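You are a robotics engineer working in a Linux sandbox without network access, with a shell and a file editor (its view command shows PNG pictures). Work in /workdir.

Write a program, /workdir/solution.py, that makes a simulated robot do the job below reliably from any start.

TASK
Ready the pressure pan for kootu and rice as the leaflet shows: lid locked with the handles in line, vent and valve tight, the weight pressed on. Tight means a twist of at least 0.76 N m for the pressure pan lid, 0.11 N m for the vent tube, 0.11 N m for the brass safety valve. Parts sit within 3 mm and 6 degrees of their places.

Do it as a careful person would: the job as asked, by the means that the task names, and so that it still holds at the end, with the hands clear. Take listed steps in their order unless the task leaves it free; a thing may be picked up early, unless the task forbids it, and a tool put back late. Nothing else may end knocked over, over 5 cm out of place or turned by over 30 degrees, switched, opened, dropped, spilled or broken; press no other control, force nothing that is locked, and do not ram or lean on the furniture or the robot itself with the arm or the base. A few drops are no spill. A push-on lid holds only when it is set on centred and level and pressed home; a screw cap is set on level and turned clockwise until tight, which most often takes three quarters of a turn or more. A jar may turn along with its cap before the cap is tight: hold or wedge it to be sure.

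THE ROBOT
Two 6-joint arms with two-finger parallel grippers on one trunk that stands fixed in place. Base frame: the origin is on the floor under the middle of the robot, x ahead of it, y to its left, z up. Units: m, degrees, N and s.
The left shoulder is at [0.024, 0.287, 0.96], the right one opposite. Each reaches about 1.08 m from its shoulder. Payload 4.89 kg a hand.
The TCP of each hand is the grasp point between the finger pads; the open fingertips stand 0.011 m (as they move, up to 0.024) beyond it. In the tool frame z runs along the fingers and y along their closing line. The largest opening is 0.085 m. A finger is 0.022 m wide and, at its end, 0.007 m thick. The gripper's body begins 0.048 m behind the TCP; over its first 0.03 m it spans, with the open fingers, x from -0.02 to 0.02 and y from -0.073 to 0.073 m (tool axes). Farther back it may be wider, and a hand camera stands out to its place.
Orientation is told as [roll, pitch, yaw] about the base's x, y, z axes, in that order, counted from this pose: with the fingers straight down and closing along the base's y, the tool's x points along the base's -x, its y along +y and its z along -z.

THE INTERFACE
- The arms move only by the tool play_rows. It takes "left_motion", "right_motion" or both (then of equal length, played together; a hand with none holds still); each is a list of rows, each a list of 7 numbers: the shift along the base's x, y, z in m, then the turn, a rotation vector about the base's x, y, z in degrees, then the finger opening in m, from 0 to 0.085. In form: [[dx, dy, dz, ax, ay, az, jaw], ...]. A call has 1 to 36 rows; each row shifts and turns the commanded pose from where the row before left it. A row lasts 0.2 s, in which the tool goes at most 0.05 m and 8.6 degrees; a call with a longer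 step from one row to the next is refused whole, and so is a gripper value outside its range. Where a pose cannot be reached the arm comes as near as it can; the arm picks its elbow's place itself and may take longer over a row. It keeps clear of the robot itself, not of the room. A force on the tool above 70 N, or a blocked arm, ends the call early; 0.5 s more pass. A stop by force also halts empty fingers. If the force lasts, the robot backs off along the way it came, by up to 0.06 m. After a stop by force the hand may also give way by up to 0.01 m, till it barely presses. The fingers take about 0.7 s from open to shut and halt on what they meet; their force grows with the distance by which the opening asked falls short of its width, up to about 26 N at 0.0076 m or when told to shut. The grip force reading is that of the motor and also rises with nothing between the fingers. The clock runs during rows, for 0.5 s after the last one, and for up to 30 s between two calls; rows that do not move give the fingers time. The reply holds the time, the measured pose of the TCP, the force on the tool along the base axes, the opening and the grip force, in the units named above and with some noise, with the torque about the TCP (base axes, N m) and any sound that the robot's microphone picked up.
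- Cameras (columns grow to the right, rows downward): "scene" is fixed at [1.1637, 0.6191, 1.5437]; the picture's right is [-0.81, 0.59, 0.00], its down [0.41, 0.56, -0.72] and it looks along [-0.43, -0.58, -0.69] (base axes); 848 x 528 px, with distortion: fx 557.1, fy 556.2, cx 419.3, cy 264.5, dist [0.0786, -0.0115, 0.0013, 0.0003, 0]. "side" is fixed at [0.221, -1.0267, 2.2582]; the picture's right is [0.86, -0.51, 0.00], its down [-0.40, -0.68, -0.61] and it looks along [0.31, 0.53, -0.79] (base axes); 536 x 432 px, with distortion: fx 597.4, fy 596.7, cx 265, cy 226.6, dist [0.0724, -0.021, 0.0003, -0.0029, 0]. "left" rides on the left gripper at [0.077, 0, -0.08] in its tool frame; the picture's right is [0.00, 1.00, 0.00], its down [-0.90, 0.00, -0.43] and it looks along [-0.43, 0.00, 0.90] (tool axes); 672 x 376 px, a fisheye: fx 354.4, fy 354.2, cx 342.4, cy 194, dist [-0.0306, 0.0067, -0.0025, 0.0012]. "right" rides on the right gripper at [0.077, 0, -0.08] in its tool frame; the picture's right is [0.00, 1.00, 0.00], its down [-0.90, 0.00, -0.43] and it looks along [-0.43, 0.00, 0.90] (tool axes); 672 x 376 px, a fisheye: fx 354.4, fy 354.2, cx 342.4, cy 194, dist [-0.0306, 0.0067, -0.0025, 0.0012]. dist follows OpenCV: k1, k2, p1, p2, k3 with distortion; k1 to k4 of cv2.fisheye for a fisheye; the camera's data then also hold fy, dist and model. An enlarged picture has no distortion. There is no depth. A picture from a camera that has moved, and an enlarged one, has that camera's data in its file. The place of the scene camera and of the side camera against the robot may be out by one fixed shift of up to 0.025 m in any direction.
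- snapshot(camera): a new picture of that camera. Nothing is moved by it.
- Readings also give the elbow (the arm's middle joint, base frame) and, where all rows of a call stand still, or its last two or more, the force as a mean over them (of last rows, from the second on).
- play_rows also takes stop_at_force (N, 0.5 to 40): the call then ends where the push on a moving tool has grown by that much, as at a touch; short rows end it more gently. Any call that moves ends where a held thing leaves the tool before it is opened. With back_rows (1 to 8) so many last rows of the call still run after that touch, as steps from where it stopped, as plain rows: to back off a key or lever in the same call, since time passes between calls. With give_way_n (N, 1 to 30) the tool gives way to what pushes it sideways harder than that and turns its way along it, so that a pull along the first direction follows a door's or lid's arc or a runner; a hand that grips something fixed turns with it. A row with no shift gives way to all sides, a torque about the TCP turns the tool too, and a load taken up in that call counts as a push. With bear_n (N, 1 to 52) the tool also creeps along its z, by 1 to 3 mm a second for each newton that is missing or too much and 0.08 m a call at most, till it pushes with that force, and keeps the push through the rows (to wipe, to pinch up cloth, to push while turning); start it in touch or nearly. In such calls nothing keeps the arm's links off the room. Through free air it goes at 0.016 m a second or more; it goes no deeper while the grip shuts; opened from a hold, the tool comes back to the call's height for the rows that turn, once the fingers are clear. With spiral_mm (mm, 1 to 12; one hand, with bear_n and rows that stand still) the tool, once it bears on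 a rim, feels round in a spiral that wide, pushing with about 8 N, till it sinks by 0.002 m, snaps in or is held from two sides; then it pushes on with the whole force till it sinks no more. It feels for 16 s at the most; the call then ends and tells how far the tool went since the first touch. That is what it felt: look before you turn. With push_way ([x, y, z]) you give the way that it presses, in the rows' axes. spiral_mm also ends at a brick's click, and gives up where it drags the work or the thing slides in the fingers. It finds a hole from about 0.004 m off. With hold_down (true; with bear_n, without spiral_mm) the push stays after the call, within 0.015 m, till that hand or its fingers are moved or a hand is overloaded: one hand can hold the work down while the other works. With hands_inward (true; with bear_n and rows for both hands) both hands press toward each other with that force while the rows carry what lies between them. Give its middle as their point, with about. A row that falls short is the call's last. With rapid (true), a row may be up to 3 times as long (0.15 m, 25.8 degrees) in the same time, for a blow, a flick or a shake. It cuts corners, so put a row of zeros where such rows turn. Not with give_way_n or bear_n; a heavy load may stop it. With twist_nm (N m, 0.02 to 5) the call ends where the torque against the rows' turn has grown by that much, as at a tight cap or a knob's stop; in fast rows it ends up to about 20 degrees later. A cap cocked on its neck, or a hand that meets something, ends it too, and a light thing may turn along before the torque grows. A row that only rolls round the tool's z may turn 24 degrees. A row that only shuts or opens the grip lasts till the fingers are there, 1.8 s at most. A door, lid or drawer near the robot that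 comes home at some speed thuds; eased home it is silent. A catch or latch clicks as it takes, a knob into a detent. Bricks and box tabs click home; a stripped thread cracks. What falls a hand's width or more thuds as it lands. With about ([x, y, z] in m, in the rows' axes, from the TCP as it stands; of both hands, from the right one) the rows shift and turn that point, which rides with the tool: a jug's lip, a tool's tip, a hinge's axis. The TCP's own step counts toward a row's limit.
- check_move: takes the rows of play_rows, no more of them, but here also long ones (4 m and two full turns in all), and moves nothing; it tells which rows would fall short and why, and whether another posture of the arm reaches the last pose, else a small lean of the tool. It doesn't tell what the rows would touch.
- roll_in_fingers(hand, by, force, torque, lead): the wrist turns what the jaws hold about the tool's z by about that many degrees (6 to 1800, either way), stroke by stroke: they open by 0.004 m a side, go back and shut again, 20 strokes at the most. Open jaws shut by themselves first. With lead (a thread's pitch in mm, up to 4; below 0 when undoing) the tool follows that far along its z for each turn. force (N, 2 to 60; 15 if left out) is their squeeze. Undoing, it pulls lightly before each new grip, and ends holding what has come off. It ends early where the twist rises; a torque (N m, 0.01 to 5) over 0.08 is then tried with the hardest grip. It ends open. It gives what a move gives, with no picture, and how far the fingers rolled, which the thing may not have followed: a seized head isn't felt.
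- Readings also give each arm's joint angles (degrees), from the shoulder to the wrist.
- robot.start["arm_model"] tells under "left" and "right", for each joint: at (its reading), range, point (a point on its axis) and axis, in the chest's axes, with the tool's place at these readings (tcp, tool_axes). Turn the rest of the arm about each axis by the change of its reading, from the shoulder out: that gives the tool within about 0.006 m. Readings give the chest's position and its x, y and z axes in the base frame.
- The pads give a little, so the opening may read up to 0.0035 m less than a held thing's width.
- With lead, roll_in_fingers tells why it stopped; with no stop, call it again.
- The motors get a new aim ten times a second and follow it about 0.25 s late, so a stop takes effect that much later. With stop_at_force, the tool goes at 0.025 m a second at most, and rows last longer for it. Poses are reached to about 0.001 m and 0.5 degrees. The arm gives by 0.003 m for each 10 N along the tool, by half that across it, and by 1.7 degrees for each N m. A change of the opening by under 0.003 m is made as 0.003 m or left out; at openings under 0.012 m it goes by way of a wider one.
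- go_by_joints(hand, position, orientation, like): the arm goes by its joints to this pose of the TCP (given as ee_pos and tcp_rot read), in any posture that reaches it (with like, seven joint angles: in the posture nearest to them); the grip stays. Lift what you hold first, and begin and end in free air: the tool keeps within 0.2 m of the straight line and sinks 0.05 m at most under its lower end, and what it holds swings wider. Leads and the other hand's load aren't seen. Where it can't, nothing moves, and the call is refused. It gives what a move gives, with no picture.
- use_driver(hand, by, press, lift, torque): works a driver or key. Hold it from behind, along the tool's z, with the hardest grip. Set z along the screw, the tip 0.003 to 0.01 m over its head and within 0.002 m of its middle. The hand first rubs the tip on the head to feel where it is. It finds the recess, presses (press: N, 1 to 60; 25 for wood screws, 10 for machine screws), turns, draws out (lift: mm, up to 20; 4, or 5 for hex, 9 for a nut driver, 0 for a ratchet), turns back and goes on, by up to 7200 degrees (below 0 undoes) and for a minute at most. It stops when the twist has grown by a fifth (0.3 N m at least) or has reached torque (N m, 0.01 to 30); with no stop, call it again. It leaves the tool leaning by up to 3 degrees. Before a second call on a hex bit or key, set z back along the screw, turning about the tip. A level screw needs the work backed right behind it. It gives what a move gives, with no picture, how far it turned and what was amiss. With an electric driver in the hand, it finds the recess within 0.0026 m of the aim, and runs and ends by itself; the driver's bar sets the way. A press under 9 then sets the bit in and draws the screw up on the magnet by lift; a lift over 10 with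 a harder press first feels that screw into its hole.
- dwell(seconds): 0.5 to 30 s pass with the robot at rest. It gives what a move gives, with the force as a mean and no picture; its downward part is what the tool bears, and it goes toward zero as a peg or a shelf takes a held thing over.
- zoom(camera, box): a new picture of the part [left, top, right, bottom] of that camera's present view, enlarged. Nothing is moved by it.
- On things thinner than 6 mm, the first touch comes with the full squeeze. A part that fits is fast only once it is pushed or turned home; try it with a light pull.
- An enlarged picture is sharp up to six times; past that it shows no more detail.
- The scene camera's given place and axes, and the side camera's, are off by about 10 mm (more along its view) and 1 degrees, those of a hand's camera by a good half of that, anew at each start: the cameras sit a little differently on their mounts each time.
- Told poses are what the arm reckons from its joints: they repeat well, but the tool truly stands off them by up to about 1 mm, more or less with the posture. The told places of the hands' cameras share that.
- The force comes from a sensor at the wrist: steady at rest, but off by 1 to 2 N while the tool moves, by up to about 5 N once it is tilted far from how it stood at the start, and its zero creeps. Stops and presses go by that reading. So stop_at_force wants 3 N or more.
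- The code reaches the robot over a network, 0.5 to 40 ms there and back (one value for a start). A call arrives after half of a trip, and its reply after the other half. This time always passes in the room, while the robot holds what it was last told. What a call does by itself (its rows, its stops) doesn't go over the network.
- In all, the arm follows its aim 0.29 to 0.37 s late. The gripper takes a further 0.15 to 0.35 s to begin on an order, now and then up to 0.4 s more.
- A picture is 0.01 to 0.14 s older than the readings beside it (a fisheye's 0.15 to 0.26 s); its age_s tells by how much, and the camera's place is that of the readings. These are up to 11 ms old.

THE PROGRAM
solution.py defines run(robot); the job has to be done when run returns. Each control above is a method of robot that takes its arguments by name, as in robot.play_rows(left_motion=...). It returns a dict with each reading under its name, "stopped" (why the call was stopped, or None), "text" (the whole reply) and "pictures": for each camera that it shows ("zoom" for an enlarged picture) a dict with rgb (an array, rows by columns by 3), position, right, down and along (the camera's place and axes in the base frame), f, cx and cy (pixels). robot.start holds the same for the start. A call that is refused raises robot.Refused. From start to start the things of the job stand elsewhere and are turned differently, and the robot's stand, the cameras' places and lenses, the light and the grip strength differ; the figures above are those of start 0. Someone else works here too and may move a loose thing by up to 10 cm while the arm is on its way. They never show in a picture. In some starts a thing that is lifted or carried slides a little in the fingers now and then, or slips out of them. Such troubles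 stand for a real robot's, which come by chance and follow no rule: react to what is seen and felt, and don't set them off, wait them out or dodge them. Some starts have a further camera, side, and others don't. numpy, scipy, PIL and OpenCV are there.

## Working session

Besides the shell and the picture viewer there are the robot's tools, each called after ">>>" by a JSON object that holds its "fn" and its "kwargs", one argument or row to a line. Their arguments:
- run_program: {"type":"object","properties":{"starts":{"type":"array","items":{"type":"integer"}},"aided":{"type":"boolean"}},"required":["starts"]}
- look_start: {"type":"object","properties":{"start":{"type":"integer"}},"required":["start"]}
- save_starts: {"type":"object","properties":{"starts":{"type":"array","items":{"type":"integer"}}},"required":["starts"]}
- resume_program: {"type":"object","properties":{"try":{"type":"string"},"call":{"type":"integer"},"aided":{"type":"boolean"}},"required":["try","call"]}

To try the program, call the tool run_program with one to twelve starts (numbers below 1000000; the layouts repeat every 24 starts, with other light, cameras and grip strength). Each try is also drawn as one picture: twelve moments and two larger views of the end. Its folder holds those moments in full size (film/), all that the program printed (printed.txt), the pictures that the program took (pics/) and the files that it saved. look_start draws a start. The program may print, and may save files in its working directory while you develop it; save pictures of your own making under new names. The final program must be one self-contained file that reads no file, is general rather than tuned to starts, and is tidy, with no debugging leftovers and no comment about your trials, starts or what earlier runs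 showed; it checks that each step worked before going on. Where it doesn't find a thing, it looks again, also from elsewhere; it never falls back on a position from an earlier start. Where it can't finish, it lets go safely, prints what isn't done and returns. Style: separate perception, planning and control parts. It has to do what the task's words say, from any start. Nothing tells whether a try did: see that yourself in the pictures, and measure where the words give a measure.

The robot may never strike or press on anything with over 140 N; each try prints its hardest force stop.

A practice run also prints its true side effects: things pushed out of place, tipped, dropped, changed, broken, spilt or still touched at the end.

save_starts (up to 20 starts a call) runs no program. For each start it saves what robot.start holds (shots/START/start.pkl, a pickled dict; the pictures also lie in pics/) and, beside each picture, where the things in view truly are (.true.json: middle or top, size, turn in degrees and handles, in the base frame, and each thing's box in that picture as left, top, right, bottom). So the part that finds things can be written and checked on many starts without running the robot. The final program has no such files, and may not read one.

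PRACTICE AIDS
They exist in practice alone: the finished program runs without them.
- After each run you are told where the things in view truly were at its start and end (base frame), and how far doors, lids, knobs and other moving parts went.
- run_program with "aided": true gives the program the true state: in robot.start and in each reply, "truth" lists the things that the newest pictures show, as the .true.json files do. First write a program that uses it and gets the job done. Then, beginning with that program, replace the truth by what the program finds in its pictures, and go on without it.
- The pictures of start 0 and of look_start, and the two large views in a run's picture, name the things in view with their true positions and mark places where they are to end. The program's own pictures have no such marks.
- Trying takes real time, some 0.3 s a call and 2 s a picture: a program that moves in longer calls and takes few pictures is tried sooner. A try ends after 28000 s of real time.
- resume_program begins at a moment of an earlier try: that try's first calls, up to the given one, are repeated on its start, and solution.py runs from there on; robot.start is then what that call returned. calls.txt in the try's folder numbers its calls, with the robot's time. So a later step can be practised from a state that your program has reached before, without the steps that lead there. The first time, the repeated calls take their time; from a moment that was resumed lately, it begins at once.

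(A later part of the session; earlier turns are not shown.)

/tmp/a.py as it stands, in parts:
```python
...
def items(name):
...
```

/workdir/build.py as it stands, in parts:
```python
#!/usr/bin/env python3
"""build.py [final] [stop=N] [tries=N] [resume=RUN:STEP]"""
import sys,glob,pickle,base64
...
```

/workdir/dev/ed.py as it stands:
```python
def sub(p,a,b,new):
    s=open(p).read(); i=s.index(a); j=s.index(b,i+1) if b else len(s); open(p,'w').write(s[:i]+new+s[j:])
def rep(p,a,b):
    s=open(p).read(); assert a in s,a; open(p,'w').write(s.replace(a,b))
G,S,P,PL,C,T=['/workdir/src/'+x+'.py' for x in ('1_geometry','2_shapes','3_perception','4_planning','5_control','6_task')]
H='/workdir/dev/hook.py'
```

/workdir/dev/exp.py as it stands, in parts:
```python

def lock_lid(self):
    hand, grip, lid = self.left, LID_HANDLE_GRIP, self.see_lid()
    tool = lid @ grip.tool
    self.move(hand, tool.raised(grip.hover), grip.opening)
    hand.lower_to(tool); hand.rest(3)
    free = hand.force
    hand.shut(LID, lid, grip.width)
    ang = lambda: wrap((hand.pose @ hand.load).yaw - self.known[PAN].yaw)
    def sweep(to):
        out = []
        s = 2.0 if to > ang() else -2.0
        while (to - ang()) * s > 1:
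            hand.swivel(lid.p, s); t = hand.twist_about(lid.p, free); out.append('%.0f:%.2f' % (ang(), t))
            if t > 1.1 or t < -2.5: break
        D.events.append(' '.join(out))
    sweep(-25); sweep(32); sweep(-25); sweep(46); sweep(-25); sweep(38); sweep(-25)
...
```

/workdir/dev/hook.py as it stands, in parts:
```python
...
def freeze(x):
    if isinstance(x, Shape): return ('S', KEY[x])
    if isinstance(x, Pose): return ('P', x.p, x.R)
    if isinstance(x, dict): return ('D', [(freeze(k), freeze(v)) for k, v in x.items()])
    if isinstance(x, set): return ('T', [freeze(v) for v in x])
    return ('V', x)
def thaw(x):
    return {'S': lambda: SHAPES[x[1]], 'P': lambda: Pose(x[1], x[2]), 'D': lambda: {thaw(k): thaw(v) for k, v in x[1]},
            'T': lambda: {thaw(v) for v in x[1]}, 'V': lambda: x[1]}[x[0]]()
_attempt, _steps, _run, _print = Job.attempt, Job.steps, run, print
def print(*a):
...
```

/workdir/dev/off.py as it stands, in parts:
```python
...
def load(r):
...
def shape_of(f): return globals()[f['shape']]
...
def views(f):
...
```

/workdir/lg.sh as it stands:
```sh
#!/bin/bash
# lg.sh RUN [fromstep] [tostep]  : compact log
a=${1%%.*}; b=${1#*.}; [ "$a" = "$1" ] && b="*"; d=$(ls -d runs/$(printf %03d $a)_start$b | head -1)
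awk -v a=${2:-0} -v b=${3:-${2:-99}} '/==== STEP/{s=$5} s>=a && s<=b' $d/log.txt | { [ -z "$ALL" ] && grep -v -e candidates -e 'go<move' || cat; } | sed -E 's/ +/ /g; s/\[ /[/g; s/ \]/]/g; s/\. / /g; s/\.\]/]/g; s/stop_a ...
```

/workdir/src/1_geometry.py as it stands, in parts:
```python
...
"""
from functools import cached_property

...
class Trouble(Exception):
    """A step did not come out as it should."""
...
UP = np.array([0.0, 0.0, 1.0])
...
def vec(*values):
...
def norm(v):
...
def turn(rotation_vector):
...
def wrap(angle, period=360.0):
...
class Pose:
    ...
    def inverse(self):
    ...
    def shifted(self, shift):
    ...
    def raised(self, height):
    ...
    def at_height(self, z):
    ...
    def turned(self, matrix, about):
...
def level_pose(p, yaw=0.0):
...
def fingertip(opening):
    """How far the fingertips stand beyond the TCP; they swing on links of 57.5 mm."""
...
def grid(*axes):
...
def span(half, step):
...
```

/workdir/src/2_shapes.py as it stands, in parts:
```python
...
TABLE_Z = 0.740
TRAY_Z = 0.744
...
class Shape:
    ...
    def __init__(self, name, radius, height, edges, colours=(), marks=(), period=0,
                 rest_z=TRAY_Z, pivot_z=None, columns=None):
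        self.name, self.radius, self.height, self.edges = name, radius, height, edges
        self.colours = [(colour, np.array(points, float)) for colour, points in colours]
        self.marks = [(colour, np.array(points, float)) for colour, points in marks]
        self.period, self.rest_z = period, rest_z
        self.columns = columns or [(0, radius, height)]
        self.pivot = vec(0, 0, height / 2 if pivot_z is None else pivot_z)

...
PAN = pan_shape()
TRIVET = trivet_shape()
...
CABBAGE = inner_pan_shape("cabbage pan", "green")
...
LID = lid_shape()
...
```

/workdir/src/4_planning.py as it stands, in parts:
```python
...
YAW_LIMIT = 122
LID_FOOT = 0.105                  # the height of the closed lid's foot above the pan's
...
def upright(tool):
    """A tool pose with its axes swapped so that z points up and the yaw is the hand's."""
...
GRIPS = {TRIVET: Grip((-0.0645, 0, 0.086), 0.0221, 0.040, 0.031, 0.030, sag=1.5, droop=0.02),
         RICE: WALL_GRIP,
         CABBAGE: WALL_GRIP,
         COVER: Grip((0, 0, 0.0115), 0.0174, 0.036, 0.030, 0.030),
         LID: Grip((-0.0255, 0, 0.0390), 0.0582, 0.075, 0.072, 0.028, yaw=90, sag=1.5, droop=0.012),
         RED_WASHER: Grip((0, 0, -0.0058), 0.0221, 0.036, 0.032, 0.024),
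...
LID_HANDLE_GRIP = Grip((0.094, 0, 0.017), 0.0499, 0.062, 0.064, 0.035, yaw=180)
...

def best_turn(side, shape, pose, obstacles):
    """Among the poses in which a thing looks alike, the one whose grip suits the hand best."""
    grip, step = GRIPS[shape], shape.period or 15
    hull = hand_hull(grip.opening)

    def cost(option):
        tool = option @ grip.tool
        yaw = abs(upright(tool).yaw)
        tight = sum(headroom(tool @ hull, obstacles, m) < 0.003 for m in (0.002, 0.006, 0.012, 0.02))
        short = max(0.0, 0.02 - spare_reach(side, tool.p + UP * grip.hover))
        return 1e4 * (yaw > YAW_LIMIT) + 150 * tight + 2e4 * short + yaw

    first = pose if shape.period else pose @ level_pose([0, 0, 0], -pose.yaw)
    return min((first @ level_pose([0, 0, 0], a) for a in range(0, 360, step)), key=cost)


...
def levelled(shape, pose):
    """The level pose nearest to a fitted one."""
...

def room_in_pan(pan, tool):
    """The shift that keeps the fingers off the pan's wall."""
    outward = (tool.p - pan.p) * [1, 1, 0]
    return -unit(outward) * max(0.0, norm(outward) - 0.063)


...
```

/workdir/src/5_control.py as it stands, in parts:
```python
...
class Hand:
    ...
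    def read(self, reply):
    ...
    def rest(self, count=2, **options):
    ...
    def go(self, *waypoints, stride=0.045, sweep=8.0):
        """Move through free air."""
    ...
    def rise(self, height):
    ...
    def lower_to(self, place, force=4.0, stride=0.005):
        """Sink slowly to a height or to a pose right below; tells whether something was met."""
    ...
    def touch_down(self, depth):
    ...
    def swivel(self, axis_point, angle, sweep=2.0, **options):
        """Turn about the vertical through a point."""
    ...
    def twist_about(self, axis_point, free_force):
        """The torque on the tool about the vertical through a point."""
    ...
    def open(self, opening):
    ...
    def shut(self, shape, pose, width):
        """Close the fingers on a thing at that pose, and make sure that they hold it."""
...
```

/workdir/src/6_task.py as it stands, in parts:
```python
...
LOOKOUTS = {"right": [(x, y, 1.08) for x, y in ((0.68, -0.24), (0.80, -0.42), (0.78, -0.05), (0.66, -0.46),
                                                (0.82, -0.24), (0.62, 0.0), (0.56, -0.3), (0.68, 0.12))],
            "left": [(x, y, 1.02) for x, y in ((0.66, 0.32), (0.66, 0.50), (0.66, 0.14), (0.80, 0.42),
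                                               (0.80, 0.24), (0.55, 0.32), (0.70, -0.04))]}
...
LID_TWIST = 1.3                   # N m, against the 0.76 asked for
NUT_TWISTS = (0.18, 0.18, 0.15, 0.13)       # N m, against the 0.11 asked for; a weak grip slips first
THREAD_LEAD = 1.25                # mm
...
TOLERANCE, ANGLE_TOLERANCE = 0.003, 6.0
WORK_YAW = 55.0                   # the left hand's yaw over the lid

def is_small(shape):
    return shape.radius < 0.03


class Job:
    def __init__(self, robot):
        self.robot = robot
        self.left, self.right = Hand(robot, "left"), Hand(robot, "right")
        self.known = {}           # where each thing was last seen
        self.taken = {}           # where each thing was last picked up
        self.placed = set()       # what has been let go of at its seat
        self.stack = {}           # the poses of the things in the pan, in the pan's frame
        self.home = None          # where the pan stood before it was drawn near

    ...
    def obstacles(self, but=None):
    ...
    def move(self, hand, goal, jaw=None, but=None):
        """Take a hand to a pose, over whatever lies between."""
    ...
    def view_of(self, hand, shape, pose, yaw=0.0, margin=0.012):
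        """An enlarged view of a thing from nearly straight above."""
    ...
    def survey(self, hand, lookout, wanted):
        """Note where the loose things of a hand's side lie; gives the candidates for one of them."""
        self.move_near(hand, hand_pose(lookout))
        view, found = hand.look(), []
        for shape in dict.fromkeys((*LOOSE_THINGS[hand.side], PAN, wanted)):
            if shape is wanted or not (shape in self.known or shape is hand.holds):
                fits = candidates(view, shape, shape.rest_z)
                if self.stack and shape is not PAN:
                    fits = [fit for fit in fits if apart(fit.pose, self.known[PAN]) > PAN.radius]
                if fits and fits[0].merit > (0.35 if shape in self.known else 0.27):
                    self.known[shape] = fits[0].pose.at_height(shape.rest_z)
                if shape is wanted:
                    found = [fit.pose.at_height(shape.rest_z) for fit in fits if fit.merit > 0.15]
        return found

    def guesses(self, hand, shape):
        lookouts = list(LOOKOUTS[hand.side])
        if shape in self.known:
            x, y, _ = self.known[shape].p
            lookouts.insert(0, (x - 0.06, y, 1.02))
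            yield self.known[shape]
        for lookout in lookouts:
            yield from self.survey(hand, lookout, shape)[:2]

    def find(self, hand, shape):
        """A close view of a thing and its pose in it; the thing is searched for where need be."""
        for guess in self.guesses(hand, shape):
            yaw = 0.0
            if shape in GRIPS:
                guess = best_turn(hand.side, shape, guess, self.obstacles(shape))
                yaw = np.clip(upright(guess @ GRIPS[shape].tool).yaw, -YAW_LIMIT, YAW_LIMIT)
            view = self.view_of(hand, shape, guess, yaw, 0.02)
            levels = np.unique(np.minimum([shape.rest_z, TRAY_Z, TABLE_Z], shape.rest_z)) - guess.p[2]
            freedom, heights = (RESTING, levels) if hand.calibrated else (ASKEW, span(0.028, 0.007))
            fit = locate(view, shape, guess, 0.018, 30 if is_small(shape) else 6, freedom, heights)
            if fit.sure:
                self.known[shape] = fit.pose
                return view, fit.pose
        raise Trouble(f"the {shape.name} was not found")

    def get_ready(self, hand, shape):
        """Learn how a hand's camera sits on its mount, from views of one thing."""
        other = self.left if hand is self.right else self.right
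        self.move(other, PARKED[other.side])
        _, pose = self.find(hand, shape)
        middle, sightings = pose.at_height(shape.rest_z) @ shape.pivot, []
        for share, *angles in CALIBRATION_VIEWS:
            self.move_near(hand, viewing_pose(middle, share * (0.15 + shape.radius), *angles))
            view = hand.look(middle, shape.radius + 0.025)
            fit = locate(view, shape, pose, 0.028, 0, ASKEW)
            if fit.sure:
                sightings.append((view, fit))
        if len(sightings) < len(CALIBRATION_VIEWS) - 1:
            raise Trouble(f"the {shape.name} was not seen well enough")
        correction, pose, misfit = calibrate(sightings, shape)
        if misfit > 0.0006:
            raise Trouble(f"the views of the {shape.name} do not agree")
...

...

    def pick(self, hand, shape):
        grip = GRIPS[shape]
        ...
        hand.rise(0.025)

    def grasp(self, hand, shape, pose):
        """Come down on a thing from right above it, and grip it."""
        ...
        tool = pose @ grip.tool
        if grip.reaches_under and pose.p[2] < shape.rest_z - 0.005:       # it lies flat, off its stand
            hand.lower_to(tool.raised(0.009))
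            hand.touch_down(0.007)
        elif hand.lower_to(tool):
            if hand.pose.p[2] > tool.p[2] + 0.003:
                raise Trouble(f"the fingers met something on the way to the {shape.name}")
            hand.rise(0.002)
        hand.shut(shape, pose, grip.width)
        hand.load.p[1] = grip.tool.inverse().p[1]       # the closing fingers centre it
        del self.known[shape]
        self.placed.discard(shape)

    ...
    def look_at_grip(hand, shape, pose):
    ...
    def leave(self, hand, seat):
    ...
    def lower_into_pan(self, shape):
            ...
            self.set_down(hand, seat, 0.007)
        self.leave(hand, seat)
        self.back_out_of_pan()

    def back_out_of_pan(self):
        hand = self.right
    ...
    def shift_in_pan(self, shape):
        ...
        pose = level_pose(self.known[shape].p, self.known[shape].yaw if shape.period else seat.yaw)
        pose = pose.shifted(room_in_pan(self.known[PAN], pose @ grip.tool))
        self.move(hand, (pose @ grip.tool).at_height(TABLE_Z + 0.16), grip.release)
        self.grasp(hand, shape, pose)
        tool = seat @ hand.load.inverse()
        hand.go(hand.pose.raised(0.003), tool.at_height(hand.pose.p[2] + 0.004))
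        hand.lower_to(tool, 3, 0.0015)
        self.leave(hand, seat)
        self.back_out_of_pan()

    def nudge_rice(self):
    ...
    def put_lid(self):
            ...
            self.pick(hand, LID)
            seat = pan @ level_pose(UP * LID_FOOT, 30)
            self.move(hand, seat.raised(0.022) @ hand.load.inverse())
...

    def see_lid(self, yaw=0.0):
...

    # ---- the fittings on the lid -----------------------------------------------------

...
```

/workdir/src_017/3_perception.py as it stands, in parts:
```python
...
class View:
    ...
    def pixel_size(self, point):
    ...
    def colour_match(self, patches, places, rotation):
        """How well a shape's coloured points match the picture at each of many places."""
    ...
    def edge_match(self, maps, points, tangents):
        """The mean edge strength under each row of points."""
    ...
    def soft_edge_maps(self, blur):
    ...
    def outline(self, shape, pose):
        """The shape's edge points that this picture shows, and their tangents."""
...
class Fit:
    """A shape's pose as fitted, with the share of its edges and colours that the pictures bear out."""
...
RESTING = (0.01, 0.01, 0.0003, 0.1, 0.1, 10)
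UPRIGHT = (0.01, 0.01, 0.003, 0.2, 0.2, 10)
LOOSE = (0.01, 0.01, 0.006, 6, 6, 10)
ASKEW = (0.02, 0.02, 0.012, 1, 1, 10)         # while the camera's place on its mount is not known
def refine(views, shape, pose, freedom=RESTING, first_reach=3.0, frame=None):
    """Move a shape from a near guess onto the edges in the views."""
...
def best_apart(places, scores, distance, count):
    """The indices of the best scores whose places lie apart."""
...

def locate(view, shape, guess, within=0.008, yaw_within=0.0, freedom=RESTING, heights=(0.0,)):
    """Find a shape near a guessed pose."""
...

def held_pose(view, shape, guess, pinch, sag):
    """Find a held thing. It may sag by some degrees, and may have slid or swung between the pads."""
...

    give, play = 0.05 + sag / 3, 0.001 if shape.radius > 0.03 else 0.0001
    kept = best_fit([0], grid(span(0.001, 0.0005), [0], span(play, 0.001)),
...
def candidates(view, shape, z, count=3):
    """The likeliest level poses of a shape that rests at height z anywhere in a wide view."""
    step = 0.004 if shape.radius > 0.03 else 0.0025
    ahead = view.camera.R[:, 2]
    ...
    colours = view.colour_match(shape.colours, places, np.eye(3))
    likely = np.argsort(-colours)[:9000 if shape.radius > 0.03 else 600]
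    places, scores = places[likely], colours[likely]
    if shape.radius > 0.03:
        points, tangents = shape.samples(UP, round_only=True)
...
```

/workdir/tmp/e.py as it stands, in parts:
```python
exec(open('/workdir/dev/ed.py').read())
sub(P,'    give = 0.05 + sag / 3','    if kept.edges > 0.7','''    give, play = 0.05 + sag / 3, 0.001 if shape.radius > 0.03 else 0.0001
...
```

```bash
cd /workdir && grep -l "slipped" runs/*/log.txt; python3 - <<'E'
exec(open('dev/ed.py').read())
sub(P,'def locate(','def held_pose','''def locate(view, shape, guess, within=0.008, yaw_within=0.0, freedom=RESTING, heights=(0.0,), lean=0.0):
    """Find a shape near a guessed pose; with lean, also propped up on one side by up to that angle."""
    pixel = view.pixel_size(guess @ shape.pivot)
    step = max(1.5 * pixel, within / (8 if lean else 12))
    maps = view.soft_edge_maps(0.45 * step / pixel)
    shifts = grid(span(within, step), span(within, step), heights)
    yaw_step = min(8.0, np.degrees(1.5 * step / shape.radius))
    turns = grid(span(lean, 4), span(lean, 4), span(min(yaw_within, shape.period / 2), yaw_step))
    poses, tried, scores = [], [], []
    for angles in turns[norm(turns[:, :2]) <= 1.15 * lean]:
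        pose = (guess @ level_pose([0, 0, 0], angles[2])).turned(turn(angles * [1, 1, 0]), guess @ shape.pivot)
        pose = pose.raised(shape.radius * np.radians(norm(angles[:2])))
        points, tangents, _ = view.outline(shape, pose)
        if len(points) < 8:
            continue
        every = len(points) // 110 + 1
        edges = view.edge_match(maps, points[::every] + shifts[:, None], tangents[::every])
        colours = view.colour_match(shape.colours + shape.marks, pose.p + shifts, pose.R)
        poses.append(pose)
        tried.append(np.c_[shifts, np.tile(angles * [step / 3, step / 3, step / yaw_step], (len(shifts), 1))])
        scores.append(edges * (0.15 + colours))
    if not poses:
        return Fit(shape, guess, [view])
    tried = np.vstack(tried)
    starts = best_apart(tried, np.concatenate(scores), 2.5 * step, 2 + len(heights) + int(lean))
    return max((refine([view], shape, poses[k // len(shifts)].shifted(tried[k, :3]), freedom,
                       max(2.5, step / pixel)) for k in starts), key=lambda fit: fit.merit)


def resting_pose(view, shape, guess):
    """Find a loose thing near a guess: level on its stand, a tray or the table, or leaning on a rim."""
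    levels = np.unique(np.minimum([shape.rest_z, TRAY_Z, TABLE_Z], shape.rest_z))
    level = locate(view, shape, guess, 0.018, 30 if shape.small else 6, RESTING, levels - guess.p[2])
    if level.edges > 0.6 or shape.small or shape is PAN:
        return level
    leaning = locate(view, shape, guess.at_height(TABLE_Z), 0.016, 6, LOOSE, (0.0, 0.004), lean=8)
    leaning = locate(view, shape, leaning.pose, 0.002, 180 if shape is TRIVET else 3, LOOSE)
    return leaning if leaning.edges > level.edges + 0.12 else level


''')
rep(P,'shape.radius > 0.03 else 0.0001','not shape.small else 0.0001')
rep(P,'0.001 if not shape.small else 0.0001','0.0001 if shape.small else 0.001')
rep(P,'0.004 if shape.radius > 0.03 else 0.0025','0.0025 if shape.small else 0.004')
rep(P,'9000 if shape.radius > 0.03 else 600','600 if shape.small else 9000')
rep(P,'    if shape.radius > 0.03:','    if not shape.small:')
rep(S,'self.period, self.rest_z = period, rest_z','self.period, self.rest_z, self.small = period, rest_z, radius < 0.03')
sub(T,'def is_small','class Job','')
rep(T,'is_small(shape)','shape.small')
sub(T,'                if shape is wanted:\n','    def get_ready','''                if shape is wanted:
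                    found = [fit for fit in fits[:2] if fit.merit > 0.12]
        return found

    def guesses(self, hand, shape):
        """Where a thing may lie: its last place, then what the lookouts show, clear sightings first."""
        lookouts, faint = list(LOOKOUTS[hand.side]), []
        if shape in self.known:
            x, y, _ = self.known[shape].p
            lookouts.insert(0, (x - 0.06, y, 1.02))
            yield self.known[shape]
        for lookout in lookouts:
            fits = self.survey(hand, lookout, shape)
            faint += [fit for fit in fits if fit.merit < 0.27]
            yield from (fit.pose for fit in fits if fit.merit >= 0.27)
        yield from (fit.pose for fit in sorted(faint, key=lambda fit: -fit.merit)[:8])

    def find(self, hand, shape):
        """A close view of a thing and its pose in it; the thing is searched for where need be."""
        for guess in self.guesses(hand, shape):
            guess, yaw = levelled(shape, guess).at_height(shape.rest_z), 0.0
            if shape in GRIPS:
                guess = self.handiest(hand, shape, guess)
                yaw = np.clip(upright(guess @ GRIPS[shape].tool).yaw, -YAW_LIMIT, YAW_LIMIT)
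            view = self.view_of(hand, shape, guess, yaw, 0.02)
            if hand.calibrated:
                fit = resting_pose(view, shape, guess)
            else:
                fit = locate(view, shape, guess, 0.018, 6, ASKEW, span(0.028, 0.007))
            if fit.sure:
                self.known[shape] = fit.pose
                return view, fit.pose
        raise Trouble(f"the {shape.name} was not found")

''')
sub(T,'    def pick(','    def grasp','''    def handiest(self, hand, shape, pose):
        """The pose by which to grip a thing; after a failed grip, the hand comes from another side."""
        yaw = (0, 90, 45, -45, -90)[self.misses[shape] % 5]
        return best_turn(hand.side, shape, pose, self.obstacles(shape), yaw)

    def pick(self, hand, shape):
        grip = GRIPS[shape]
        above, pose = self.find(hand, shape)
        pose, leans = self.handiest(hand, shape, pose), pose.tilt > 1.5
        self.move(hand, (pose @ grip.tool).raised(grip.hover), grip.opening, but=shape)
        near = self.look_at_grip(hand, shape, pose)
        freedom = LOOSE if leans else UPRIGHT
        pose = refine([above, near], shape, pose, freedom, 0.0012 / near.pixel_size(pose.p)).pose
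        if not locate(near, shape, pose, 0.0015, 0, freedom).good:
            raise Trouble(f"the {shape.name} is no longer where it was seen")
        self.taken[shape] = pose if leans else levelled(shape, pose)
        self.misses[shape] += 1
        self.grasp(hand, shape, self.taken[shape])
        self.misses[shape] -= 1
        hand.rise(0.025)

''')
sub(T,'        if grip.reaches_under and','        hand.shut(shape, pose, grip.width)\n        hand.load.p[1]','''        if grip.reaches_under and pose.p[2] < shape.rest_z - 0.005:       # it lies flat, off its stand
            tool = tool.at_height(pose.p[2] + fingertip(grip.opening))
            hand.lower_to(tool.raised(0.004))
            hand.touch_down(0.007)
        elif hand.lower_to(tool) and hand.pose.p[2] < tool.p[2] + 0.003:
            hand.rise(0.002)
            tool = hand.pose
        if hand.pose.p[2] > tool.p[2] + 0.003:
            raise Trouble(f"the fingers met something on the way to the {shape.name}")
''')
rep(T,'''        self.placed = set() ''','''        self.misses = Counter()   # how often the fingers have failed to grip each thing
        self.placed = set() ''')
rep(G,'from functools','from collections import Counter\nfrom functools')
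rep(PL,'def best_turn(side, shape, pose, obstacles):','def best_turn(side, shape, pose, obstacles, liked_yaw):')
rep(PL,'yaw = abs(upright(tool).yaw)','yaw = upright(tool).yaw')
rep(PL,'1e4 * (yaw > YAW_LIMIT) + 150 * tight + 2e4 * short + yaw','1e4 * (abs(yaw) > YAW_LIMIT) + 150 * tight + 2e4 * short + abs(yaw - liked_yaw)')
sub(T,'''        pose = pose.shifted(room_in_pan''','        self.leave(hand, seat)\n        self.back_out_of_pan()\n\n    def nudge','''        pose = pose.shifted(room_in_pan(self.known[PAN], pose @ grip.tool))
        if shape is CABBAGE:
            pose, seat = leaning_in(pose), leaning_in(seat)
        self.move(hand, (pose @ grip.tool).at_height(TABLE_Z + 0.16), grip.release)
        self.grasp(hand, shape, pose)
        tool = seat @ hand.load.inverse()
        hand.go(hand.pose.raised(0.003), tool.at_height(hand.pose.p[2] + 0.004))
        hand.lower_to(tool, 3, 0.0015)
''')
rep(PL,'def room_in_pan','''def leaning_in(pose):
    """An inner pan's pose as turned about its gripped rim, so that the hand leans off the pan's wall."""
    return pose.turned(turn(-2.5 * pose.R[:, 0]), pose @ vec(0, -0.0645, 0.036))


def room_in_pan''')
rep(T,'pan @ level_pose(UP * LID_FOOT, 30)','pan @ level_pose(UP * LID_FOOT, LID_START)')
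rep(T,'NUT_TWISTS =','''LID_START = 30.0                  # the angle between the handles at which the lid is set on
LID_RESTART = 46.0                # turned back out of the lugs, it runs free a while before they take again
NUT_TWISTS =''')
sub(T,'    def lock_lid','    # ---- the fittings','''    def between_handles(self, lid):
        return wrap(lid.yaw - self.known[PAN].yaw)

    def lock_lid(self):
        """Turn the lid home; if it comes tight off the line, undo it and begin from farther back."""
        self.see_lid()
        start = None
        for allowed in (3.5, 4.5, ANGLE_TOLERANCE):
            twist = self.turn_lid(start)
            between = self.between_handles(self.see_lid(WORK_YAW))
            if abs(between) < allowed:
                return print(f"The lid is locked with {twist:.2f} N m, {between:.1f} degrees off the line.")
            start = LID_RESTART if start is None else np.clip(start - between, LID_START, 2 * LID_START)
        raise Trouble("the handles are not in line")

    def turn_lid(self, start):
        """Turn the lid by its handle, first back to an angle if one is given; gives the twist reached."""
        hand, grip, lid = self.left, LID_HANDLE_GRIP, self.known[LID]
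        tool = lid @ grip.tool
        self.move(hand, tool.raised(grip.hover), grip.opening)
        if hand.lower_to(tool):
            raise Trouble("the fingers met something on the way to the lid's handle")
        hand.rest(3)
        free_force, twists = hand.force, [0.0]
        hand.shut(LID, lid, grip.width)
        if start is not None:
            hand.swivel(lid.p, start - self.between_handles(lid))
        while np.mean(twists[-2:]) < LID_TWIST:
            between = self.between_handles(hand.pose @ hand.load)
            step = 0.6 if abs(between) < 4 or twists[-1] > 0.65 else 1.8
            if twists[-1] >= LID_TWIST:
                hand.rest(3)
            elif between < -21 or len(twists) > 120 or hand.swivel(lid.p, -step):
                raise Trouble("the lid does not come tight")
            twists.append(hand.twist_about(lid.p, free_force))
            self.known[LID] = hand.pose @ hand.load
        hand.open(grip.release)
        hand.rise(grip.hover)
        return np.mean(twists[-2:])

''')
rep(H,"    if isinstance(x, dict):","    if isinstance(x, Counter): return ('C', [(freeze(k), v) for k, v in x.items()])\n    if isinstance(x, dict):")
rep(H,"'T': lambda","'C': lambda: Counter({thaw(k): v for k, v in x[1]}), 'T': lambda")
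rep('build.py',"'pair'","'resting_pose'")
E
./build.py; cat > tmp/t.py <<'E'
import sys,time; sys.path.insert(0,'dev')
from tab import *
for r in ['18.17','18.1']:
    for f in load(r):
        if f['kind']!='locate' or f['who']!='find' or f['e']>.6 or not f['truth']: continue
        s=shape_of(f); v=views(f)[0]; t=time.time()
        g=resting_pose(v,s,f['guess'])
        print(f['id'],f['shape'],'e %.2f>%.2f c%.2f t%.1f y%.0f'%(f['e'],g.edges,g.colours,g.pose.tilt,g.pose.yaw),np.round((g.pose.p-f['truth'].p)*1e3,1),np.round((f['guess'].p-f['truth'].p)*1e3),'%.1fs'%(time.time()-t))
E
python3 tmp/t.py
```

```text
runs/015_start23/log.txt
runs/017_start1/log.txt
runs/017_start6/log.txt
runs/018_start1/log.txt
runs/018_start17/log.txt
18.17#28 TRIVET e 0.10>0.10 c0.39 t0.0 y-88 [ -0.4 -53.   -5. ] [  4. -47.  -5.] 5.9s
18.17#31 TRIVET e 0.30>0.97 c0.49 t4.3 y94 [-0.2  3.4  1.3] [-1.  2. -5.] 6.5s
18.17#34 TRIVET e 0.39>0.94 c0.89 t4.2 y-86 [-0.2  3.8  1.2] [-1.  2. -5.] 6.3s
18.17#40 TRIVET e 0.38>0.95 c0.89 t4.2 y-87 [0.4 3.8 1.2] [ 0.  1. -4.] 6.5s
18.17#43 TRIVET e 0.36>0.95 c0.89 t4.2 y-87 [0.3 3.7 1.4] [ 0.  2. -5.] 6.4s
18.17#46 TRIVET e 0.38>0.95 c0.89 t4.2 y-87 [0.5 3.9 1.3] [-0.  2. -5.] 6.5s
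18.17#49 TRIVET e 0.41>0.96 c0.89 t4.2 y-87 [0.5 3.8 1.3] [ 0. -1. -5.] 6.1s
18.17#54 TRIVET e 0.15>0.15 c0.59 t0.0 y-87 [  0.7 -13.6  -6. ] [  1. -20.  -6.] 6.4s
18.17#57 TRIVET e 0.17>0.96 c0.86 t5.4 y-87 [-0.5  4.9  1.6] [-0.  4. -6.] 6.5s
18.17#60 TRIVET e 0.12>0.96 c0.89 t5.7 y93 [-0.   4.6  2.1] [-2.  3. -6.] 6.4s
18.17#63 TRIVET e 0.10>0.97 c0.89 t5.7 y93 [-0.3  4.8  1.9] [-1.  2. -6.] 5.9s
18.17#66 TRIVET e 0.11>0.97 c0.89 t5.8 y93 [-0.   5.   1.8] [-0.  4. -6.] 6.3s
18.17#67 TRIVET e 0.14>0.14 c0.89 t0.0 y-52 [ 95.7 164.9  -6. ] [ 95. 160.  -6.] 6.3s
18.17#70 TRIVET e 0.11>0.97 c0.89 t5.7 y93 [-0.3  4.8  1.9] [ 0.  4. -6.] 6.6s
18.17#73 TRIVET e 0.10>0.97 c0.89 t5.7 y93 [-0.2  4.6  1.9] [-9. -3. -6.] 5.9s
18.17#76 TRIVET e 0.11>0.96 c0.89 t5.7 y93 [-0.   4.9  1.9] [ 2.  2. -6.] 6.3s
18.17#79 TRIVET e 0.11>0.97 c0.89 t5.7 y93 [-0.2  4.8  1.9] [-0.  3. -6.] 6.0s
18.17#80 TRIVET e 0.08>0.08 c0.89 t0.0 y-1 [ 96.5 155.7  -6. ] [ 85. 137.  -6.] 6.0s
18.17#83 TRIVET e 0.10>0.96 c0.89 t5.7 y93 [-0.2  4.7  2. ] [ 1. -0. -6.] 5.7s
18.17#84 TRIVET e 0.12>0.12 c0.26 t0.0 y6 [ 216.4 -126.1  -10. ] [ 207. -114.   -6.] 6.8s
18.17#87 TRIVET e 0.09>0.96 c0.89 t5.7 y93 [-0.1  5.   1.9] [ 1. -0. -6.] 5.9s
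18.17#90 TRIVET e 0.11>0.97 c0.89 t5.7 y93 [-0.   4.8  2. ] [-1.  4. -6.] 6.1s
18.17#91 TRIVET e 0.13>0.13 c0.37 t0.0 y52 [ 194.2 -104.1   -6. ] [212. -94.  -6.] 6.4s
18.17#94 TRIVET e 0.11>0.97 c0.89 t5.7 y93 [-0.2  4.6  1.7] [-2.  3. -6.] 6.3s
18.17#97 TRIVET e 0.11>0.96 c0.89 t5.7 y93 [0.1 4.9 1.8] [-1.  3. -6.] 6.1s
18.17#100 TRIVET e 0.11>0.97 c0.89 t5.7 y93 [-0.2  4.8  1.8] [-0.  4. -6.] 5.9s
18.17#101 TRIVET e 0.09>0.09 c0.87 t0.0 y4 [ 96.3 164.9  -6. ] [ 95. 161.  -6.] 6.1s
18.17#104 TRIVET e 0.10>0.97 c0.89 t5.7 y93 [-0.1  4.7  2. ] [-0.  2. -6.] 6.2s
18.17#109 TRIVET e 0.11>0.96 c0.89 t5.7 y93 [-0.2  4.7  1.7] [ 1.  2. -6.] 6.4s
18.17#112 TRIVET e 0.11>0.97 c0.89 t5.7 y93 [-0.1  4.6  2. ] [-1.  3. -6.] 6.7s
18.17#113 TRIVET e 0.06>0.06 c0.88 t0.0 y-3 [ 99.4 146.8 -10. ] [ 83. 133.  -6.] 6.1s
18.17#116 TRIVET e 0.09>0.96 c0.89 t5.7 y93 [-0.   4.6  2. ] [ 0. -0. -6.] 6.6s
18.17#117 TRIVET e 0.11>0.11 c0.26 t0.0 y18 [ 214.2 -116.1  -10. ] [ 207. -113.   -6.] 4.8s
18.1#19 PAN e 0.08>0.08 c0.17 t0.0 y45 [  61.8 -277.2   -0. ] [  68. -294.    0.] 0.3s
18.1#74 COVER e 0.32>0.32 c0.05 t0.1 y-0 [-143.8  466.6   -0. ] [-140.  470.    0.] 0.5s
18.1#77 COVER e 0.19>0.19 c0.05 t0.0 y-0 [-36.9 359.7  -4. ] [-55. 365.   0.] 0.5s
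18.1#78 COVER e 0.13>0.13 c0.76 t0.1 y-0 [-36.7 409.2  -0. ] [-55. 425.   0.] 0.5s
18.1#81 COVER e 0.14>0.14 c0.16 t0.1 y0 [-94.  545.6  -4. ] [-83. 551.   0.] 0.7s
18.1#82 COVER e 0.10>0.10 c0.92 t0.0 y-0 [-249.9  457.6   -4. ] [-269.  464.    0.] 0.7s
```

>>> {"fn": "run_program", "kwargs": {
  "starts": [1,17,23,6,25,41],
  "aided": true
}}

```text
start 1: the program ran to its end; ended at 854 s after 341 calls; force stops 0; side effects: none; picture: runs/020_start1/film.png
truly, at the start (base frame, m): pressure pan middle [0.862, -0.05, 0.796], turned -180.0 degrees; lifting trivet middle [0.766, -0.283, 0.794], turned -90.0 degrees; rice pan middle [0.758, -0.481, 0.766], turned -90.0 degrees; cabbage pan middle [0.939, -0.299, 0.766], turned -90.0 degrees; flat pan cover middle [0.931, -0.479, 0.755], turned -90.0 degrees; red washer middle [0.737, 0.405, 0.754], turned -90.0 degrees; black washer middle [0.737, 0.265, 0.754], turned -90.0 degrees; pressure pan lid middle [0.897, 0.266, 0.769], turned -90.0 degrees; vent tube middle [0.737, 0.335, 0.765], turned -90.0 degrees; brass safety valve middle [0.737, 0.195, 0.752], turned -90.0 degrees; small whistle weight middle [0.737, 0.125, 0.767], turned -90.0 degrees; teal tray middle [0.845, -0.38, 0.746], turned -90.0 degrees
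truly, at the end (base frame, m): pressure pan middle [0.863, -0.046, 0.796], turned 179.0 degrees; lifting trivet middle [0.93, -0.046, 0.795], turned -1.0 degrees; rice pan middle [0.931, -0.046, 0.774], turned -91.0 degrees; cabbage pan middle [0.931, -0.047, 0.813], turned -90.0 degrees; flat pan cover middle [0.931, -0.046, 0.841], turned -91.0 degrees; red washer middle [0.929, -0.046, 0.884], turned -84.0 degrees; black washer middle [0.98, -0.046, 0.883], turned -34.0 degrees; pressure pan lid middle [0.865, -0.048, 0.87], turned -179.0 degrees; vent tube middle [0.929, -0.047, 0.906], turned -52.0 degrees; brass safety valve middle [0.979, -0.046, 0.892], turned 6.0 degrees; small whistle weight middle [0.929, -0.047, 0.928], turned 35.0 degrees
5@125: Trouble: the cover is no longer where it was seen.
9@227: The lid is locked with 1.40 N m, 3.2 degrees off the line.
11@270: The vent tube is down on its washer and holds 0.18 N m.
13@314: The safety valve is down on its washer and holds 0.18 N m.
15@341: The pressure pan is ready. | calls 341 pics 91 2139s

start 17: the program ran to its end; ended at 624 s after 289 calls; force stops 0; side effects: none; picture: runs/020_start17/film.png
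truly, at the start (base frame, m): pressure pan middle [0.799, 0.044, 0.796], turned -177.0 degrees; lifting trivet middle [0.714, -0.189, 0.794], turned -87.0 degrees; rice pan middle [0.715, -0.387, 0.766], turned -87.0 degrees; cabbage pan middle [0.888, -0.198, 0.766], turned -87.0 degrees; flat pan cover middle [0.887, -0.378, 0.755], turned -87.0 degrees; red washer middle [0.688, 0.502, 0.754], turned -88.0 degrees; black washer middle [0.693, 0.362, 0.754], turned -88.0 degrees; pressure pan lid middle [0.853, 0.368, 0.769], turned -88.0 degrees; vent tube middle [0.691, 0.432, 0.765], turned -88.0 degrees; brass safety valve middle [0.695, 0.292, 0.752], turned -88.0 degrees; small whistle weight middle [0.698, 0.222, 0.767], turned -88.0 degrees
truly, at the end (base frame, m): pressure pan middle [0.744, 0.044, 0.796], turned -178.0 degrees; lifting trivet middle [0.812, 0.049, 0.795], turned 1.0 degrees; rice pan middle [0.812, 0.051, 0.774], turned -86.0 degrees; cabbage pan middle [0.888, -0.198, 0.766], turned -87.0 degrees; flat pan cover middle [0.887, -0.378, 0.755], turned -87.0 degrees; red washer middle [0.688, 0.502, 0.754], turned -88.0 degrees; black washer middle [0.693, 0.362, 0.754], turned -88.0 degrees; pressure pan lid middle [0.853, 0.368, 0.769], turned -88.0 degrees; vent tube middle [0.691, 0.432, 0.765], turned -88.0 degrees; brass safety valve middle [0.695, 0.292, 0.752], turned -88.0 degrees; small whistle weight middle [0.698, 0.222, 0.767], turned -88.0 degrees
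3@70: Trouble: the rice pan is not seen in the pan.
3@123: Trouble: the rice pan was not found.
3@174: Trouble: the rice pan was not found.
3@231: Trouble: the rice pan was not found.
3@286: Trouble: the rice pan was not found.
3@289: Stopped, since the rice pan was not found. Not done: the rice pan on the trivet; the cabbage pan on the rice p | calls 289 pics 129 745s

start 23: the program ran to its end; ended at 835 s after 328 calls; force stops 0; side effects: none; picture: runs/020_start23/film.png
truly, at the start (base frame, m): pressure pan middle [0.862, 0.05, 0.796], turned -180.0 degrees; lifting trivet middle [0.774, -0.172, 0.794], turned -89.0 degrees; rice pan middle [0.766, -0.37, 0.766], turned -89.0 degrees; cabbage pan middle [0.947, -0.188, 0.766], turned -89.0 degrees; flat pan cover middle [0.939, -0.368, 0.755], turned -89.0 degrees; red washer middle [0.734, 0.497, 0.754], turned -88.0 degrees; black washer middle [0.738, 0.357, 0.754], turned -88.0 degrees; pressure pan lid middle [0.898, 0.362, 0.769], turned -88.0 degrees; vent tube middle [0.736, 0.427, 0.765], turned -88.0 degrees; brass safety valve middle [0.74, 0.287, 0.752], turned -88.0 degrees; small whistle weight middle [0.742, 0.217, 0.767], turned -88.0 degrees; teal tray middle [0.848, 0.36, 0.748], turned -88.0 degrees
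truly, at the end (base frame, m): pressure pan middle [0.857, 0.052, 0.796], turned 179.0 degrees; lifting trivet middle [0.925, 0.051, 0.795], turned -1.0 degrees; rice pan middle [0.924, 0.052, 0.774], turned -90.0 degrees; cabbage pan middle [0.925, 0.053, 0.813], turned -76.0 degrees; flat pan cover middle [0.924, 0.052, 0.842], turned -91.0 degrees; red washer middle [0.924, 0.052, 0.884], turned -78.0 degrees; black washer middle [0.974, 0.051, 0.883], turned -33.0 degrees; pressure pan lid middle [0.859, 0.053, 0.87], turned 179.0 degrees; vent tube middle [0.924, 0.051, 0.906], turned -31.0 degrees; brass safety valve middle [0.974, 0.05, 0.892], turned -102.0 degrees; small whistle weight middle [0.924, 0.051, 0.928], turned 12.0 degrees
5@103: Trouble: the cover is no longer where it was seen.
5@116: Trouble: the cover slipped out of the fingers.
9@218: The lid is locked with 1.35 N m, 0.7 degrees off the line.
11@260: The vent tube is down on its washer and holds 0.18 N m.
13@303: The safety valve is down on its washer and holds 0.18 N m.
15@328: The pressure pan is ready. | calls 328 pics 86 2003s

start 6: the program ran to its end; ended at 774 s after 307 calls; force stops 0; side effects: none; picture: runs/020_start6/film.png
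truly, at the start (base frame, m): pressure pan middle [0.798, 0.04, 0.796], turned -176.0 degrees; lifting trivet middle [0.718, -0.182, 0.794], turned -92.0 degrees; rice pan middle [0.701, -0.38, 0.766], turned -92.0 degrees; cabbage pan middle [0.89, -0.206, 0.766], turned -92.0 degrees; flat pan cover middle [0.874, -0.386, 0.755], turned -92.0 degrees; red washer middle [0.687, 0.505, 0.754], turned -90.0 degrees; black washer middle [0.687, 0.365, 0.754], turned -90.0 degrees; pressure pan lid middle [0.847, 0.366, 0.769], turned -90.0 degrees; vent tube middle [0.687, 0.435, 0.765], turned -90.0 degrees; brass safety valve middle [0.687, 0.295, 0.752], turned -90.0 degrees; small whistle weight middle [0.687, 0.225, 0.767], turned -90.0 degrees; teal tray middle [0.792, -0.283, 0.746], turned -92.0 degrees
truly, at the end (base frame, m): pressure pan middle [0.795, 0.044, 0.796], turned -176.0 degrees; lifting trivet middle [0.862, 0.048, 0.795], turned -177.0 degrees; rice pan middle [0.861, 0.048, 0.774], turned -88.0 degrees; cabbage pan middle [0.861, 0.048, 0.813], turned -89.0 degrees; flat pan cover middle [0.86, 0.047, 0.841], turned -89.0 degrees; red washer middle [0.862, 0.049, 0.884], turned -80.0 degrees; black washer middle [0.912, 0.052, 0.883], turned -35.0 degrees; pressure pan lid middle [0.797, 0.045, 0.87], turned -177.0 degrees; vent tube middle [0.861, 0.048, 0.906], turned -40.0 degrees; brass safety valve middle [0.911, 0.051, 0.892], turned -85.0 degrees; small whistle weight middle [0.861, 0.048, 0.928], turned -35.0 degrees
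9@194: The lid is locked with 1.46 N m, 0.8 degrees off the line.
11@235: The vent tube is down on its washer and holds 0.18 N m.
13@281: The safety valve is down on its washer and holds 0.18 N m.
15@307: The pressure pan is ready. | calls 307 pics 77 1968s

start 25: the program ran to its end; ended at 822 s after 318 calls; force stops 0; side effects: none; picture: runs/020_start25/film.png
truly, at the start (base frame, m): pressure pan middle [0.862, -0.05, 0.796], turned -180.0 degrees; lifting trivet middle [0.766, -0.282, 0.794], turned -90.0 degrees; rice pan middle [0.758, -0.48, 0.766], turned -90.0 degrees; cabbage pan middle [0.94, -0.299, 0.766], turned -90.0 degrees; flat pan cover middle [0.931, -0.479, 0.755], turned -90.0 degrees; red washer middle [0.737, 0.405, 0.754], turned -90.0 degrees; black washer middle [0.737, 0.265, 0.754], turned -90.0 degrees; pressure pan lid middle [0.897, 0.266, 0.769], turned -90.0 degrees; vent tube middle [0.737, 0.335, 0.765], turned -90.0 degrees; brass safety valve middle [0.737, 0.195, 0.752], turned -90.0 degrees; small whistle weight middle [0.737, 0.125, 0.767], turned -90.0 degrees; teal tray middle [0.845, -0.38, 0.746], turned -90.0 degrees; teal tray middle [0.847, 0.265, 0.748], turned -90.0 degrees
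truly, at the end (base frame, m): pressure pan middle [0.852, -0.045, 0.796], turned 180.0 degrees; lifting trivet middle [0.92, -0.046, 0.795], turned -1.0 degrees; rice pan middle [0.92, -0.047, 0.774], turned -90.0 degrees; cabbage pan middle [0.92, -0.045, 0.813], turned -88.0 degrees; flat pan cover middle [0.92, -0.045, 0.841], turned -90.0 degrees; red washer middle [0.919, -0.045, 0.884], turned -106.0 degrees; black washer middle [0.969, -0.046, 0.883], turned -10.0 degrees; pressure pan lid middle [0.855, -0.045, 0.87], turned 180.0 degrees; vent tube middle [0.919, -0.045, 0.906], turned -40.0 degrees; brass safety valve middle [0.969, -0.046, 0.892], turned 3.0 degrees; small whistle weight middle [0.919, -0.045, 0.928], turned 40.0 degrees
9@200: The lid is locked with 1.39 N m, 1.3 degrees off the line.
11@246: The vent tube is down on its washer and holds 0.18 N m.
13@289: The safety valve is down on its washer and holds 0.18 N m.
15@318: The pressure pan is ready. | calls 318 pics 84 2091s

start 41: the program ran to its end; ended at 620 s after 283 calls; force stops 0; side effects: none; picture: runs/020_start41/film.png
truly, at the start (base frame, m): pressure pan middle [0.799, 0.044, 0.796], turned -177.0 degrees; lifting trivet middle [0.714, -0.189, 0.794], turned -87.0 degrees; rice pan middle [0.715, -0.387, 0.766], turned -87.0 degrees; cabbage pan middle [0.888, -0.198, 0.766], turned -87.0 degrees; flat pan cover middle [0.887, -0.378, 0.755], turned -87.0 degrees; red washer middle [0.688, 0.502, 0.754], turned -88.0 degrees; black washer middle [0.693, 0.362, 0.754], turned -88.0 degrees; pressure pan lid middle [0.853, 0.368, 0.769], turned -88.0 degrees; vent tube middle [0.691, 0.432, 0.765], turned -88.0 degrees; brass safety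 valve middle [0.695, 0.292, 0.752], turned -88.0 degrees; small whistle weight middle [0.698, 0.222, 0.767], turned -88.0 degrees; teal tray middle [0.803, 0.366, 0.748], turned -88.0 degrees; teal tray middle [0.797, -0.283, 0.746], turned -87.0 degrees
truly, at the end (base frame, m): pressure pan middle [0.745, 0.045, 0.796], turned -178.0 degrees; lifting trivet middle [0.813, 0.047, 0.795], turned 2.0 degrees; rice pan middle [0.814, 0.046, 0.774], turned -82.0 degrees; cabbage pan middle [0.888, -0.198, 0.766], turned -87.0 degrees; flat pan cover middle [0.887, -0.378, 0.755], turned -87.0 degrees; red washer middle [0.688, 0.502, 0.754], turned -88.0 degrees; black washer middle [0.693, 0.362, 0.754], turned -88.0 degrees; pressure pan lid middle [0.853, 0.368, 0.769], turned -88.0 degrees; vent tube middle [0.691, 0.432, 0.765], turned -88.0 degrees; brass safety valve middle [0.695, 0.292, 0.752], turned -88.0 degrees; small whistle weight middle [0.698, 0.222, 0.767], turned -88.0 degrees
3@70: Trouble: the rice pan is not seen in the pan.
3@129: Trouble: the rice pan was not found.
3@178: Trouble: the rice pan was not found.
3@229: Trouble: the rice pan was not found.
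3@280: Trouble: the rice pan was not found.
3@283: Stopped, since the rice pan was not found. Not done: the rice pan on the trivet; the cabbage pan on the rice p | calls 283 pics 126 760s
```

```bash
cd /workdir && python3 dev/tab.py look_into_pan RICE 17 18 20 | cut -c1-110 | awk '{print $1,$4,$5}' | tr '\n' ';'; echo; for s in 1 23; do ./lg.sh 20.$s 5 5 | grep -B3 -A3 '!!!' | cut -c1-220; done; cat dev/off.py | tail -12
```

```text
17.1#37 e0.95 c0.43;17.1#40 e0.73 c0.63;17.10#34 e0.88 c0.93;17.11#45 e0.93 c0.76;17.11#48 e0.60 c0.53;17.13#50 e0.93 c0.91;17.13#53 e0.76 c0.90;17.14#37 e0.88 c0.93;17.14#40 e0.88 c0.93;17.15#37 e0.90 c0.75;17.6#34 e0.91 c0.89;17.7#48 e0.94 c0.63;17.7#51 e0.95 c0.58;17.8#39 e0.89 c0.89;17.9#34 e0.90 c0.71;17.9#37 e0.74 c0.64;18.1#55 e0.95 c0.60;18.1#59 e0.95 c0.68;18.13#51 e0.91 c0.74;18.13#55 e0.92 c0.92;18.16#53 e0.92 c0.93;20.1#43 e0.92 c0.65;20.17#39 e0.92 c0.15;20.23#39 e0.92 c0.54;20.23#43 e0.93 c0.67;20.25#43 e0.94 c0.93;20.41#39 e0.89 c0.02;20.6#39 e0.71 c0.93;20.6#43 e0.92 c0.63;
[123 280s] #69 resting_pose COVER 041_zoom [932 -479.1 745] y-0.0 t0.1 e0.99 c0.92 dg [0.7 1.4 1] err [1 -0.1 1] -0.0 0.2s
[125 282s] #70 refine COVER 042_right [931.9 -479.1 745.2] y-0.0 t0.2 e0.56 c0.92 dg [-0.1 -0 0.1] err [54.9 -75.1 1.2] 0.0 0.1s
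[125 282s] #71 locate COVER 042_right [935.2 -479.1 745.8] y-0.0 t0.2 e0.09 c0.02 dg [3.4 -0 0.6] err [58.2 -75.1 1.8] 0.0 0.1s
[125 282s] !!! Trouble: the cover is no longer where it was seen.
[126 284s] R go<rise [932 -478.6 849.9] [-0.1 -0.3 0] w36.8 F [0.1 -0.2 0.5] 
[128 285s] #72 resting_pose COVER 043_zoom [951 -460.8 744] y-0.0 t0.0 e0.12 c0.01 dg [19 18.3 0] err [74 -56.8 0] -0.0 0.8s
[132 292s] #75 resting_pose COVER 045_zoom [878.2 -404.1 744.7] y-0.0 t0.1 e0.98 c0.92 dg [1.7 0.6 0.7] err [1.2 -0.1 0.7] -0.0 0.5s
[101 238s] #54 resting_pose COVER 031_zoom [939.8 -368.6 743.9] y0.0 t0.0 e0.99 c0.92 dg [3.7 6.2 -0.1] err [0.8 -0.6 -0.1] -0.0 0.3s
[103 240s] #55 refine COVER 032_right [939.8 -368.6 743.9] y0.0 t0.1 e0.54 c0.92 dg [-0 -0 -0] err [99.8 0.4 -0.1] 0.0 0.1s
[103 240s] #56 locate COVER 032_right [944.2 -366.8 744.1] y0.0 t0.1 e0.14 c0.02 dg [4.4 1.7 0.2] err [104.2 2.2 0.1] -0.0 0.1s
[103 240s] !!! Trouble: the cover is no longer where it was seen.
[104 242s] R go<rise [939.7 -368.3 850.2] [0.2 -0.1 0] w36.3 F [-0.1 0.5 -0.5] 
[106 244s] #57 resting_pose COVER 033_zoom [957.9 -356.7 744] y0.0 t0.0 e0.11 c0.01 dg [18.1 11.9 -0] err [117.9 12.3 -0] 0.0 1.0s
[110 251s] #60 resting_pose COVER 035_zoom [840.8 -370 743.8] y0.0 t0.0 e0.98 c0.92 dg [1.4 0.4 -0.2] err [0.8 -1 -0.2] -0.0 0.5s
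--
[113 255s] R lower_to<grasp {sf: 4.0} [840.3 -369.6 780] [0 -0.1 0] w36.0 F [0.2 0.9 0.3] 
[114 257s] R shut<grasp [840.3 -369.6 780.1] [0 -0.1 0] w18.0 F [-0.1 0.8 0.4] 
[115 259s] R go<rise [839.9 -369.6 804.4] [0 -0.1 0] w18.0 F [-0.2 0.5 -0.8] => COVER[840 -369 769] y-90 t0
[116 261s] !!! Trouble: the cover slipped out of the fingers.
[117 263s] R open<recover [836.2 -312.7 906.6] [-0.1 0 -0.1] w12.9 F [0.1 0.2 -0.2] 
[118 265s] R go<rise [835.9 -312.8 946.7] [-0.1 0 -0.1] w12.9 F [-0 0.5 -0.3] 
[120 268s] #63 resting_pose PAN 037_zoom [811.4 49.1 740] y179.0 t0.0 e0.79 c0.86 dg [-0.3 -0.1 0] err [-0.2 -0.9 0] -1.0 0.4s
    if crop:
        c=(uv.max(0)+uv.min(0))/2; h=(uv.max(0)-uv.min(0)).max()/2*1.15+10
        im=im[max(0,int(c[1]-h)):int(c[1]+h),max(0,int(c[0]-h)):int(c[0]+h)]
    return im
if __name__=='__main__':
    cols,w=int(sys.argv[1]),int(sys.argv[2]); ims=[];L=[]
    for a in sys.argv[3:]:
        r,ids=a.split(':'); F=load(r)
        for i in ids.split(','):
            f=F[int(i)]
            for v in views(f)[-2:]: ims.append(overlay(v,shape_of(f),f['pose'])); L.append(f"{f['id']} {f['shape']} {f['e']:.2f}")
    mont(ims,cols,w,'/workdir/tmp/a.png',L)
```

```bash
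cd /workdir && python3 dev/off.py 4 400 20.17:39 20.41:39 20.25:43 17.1:37
```

```text
(no output)
```

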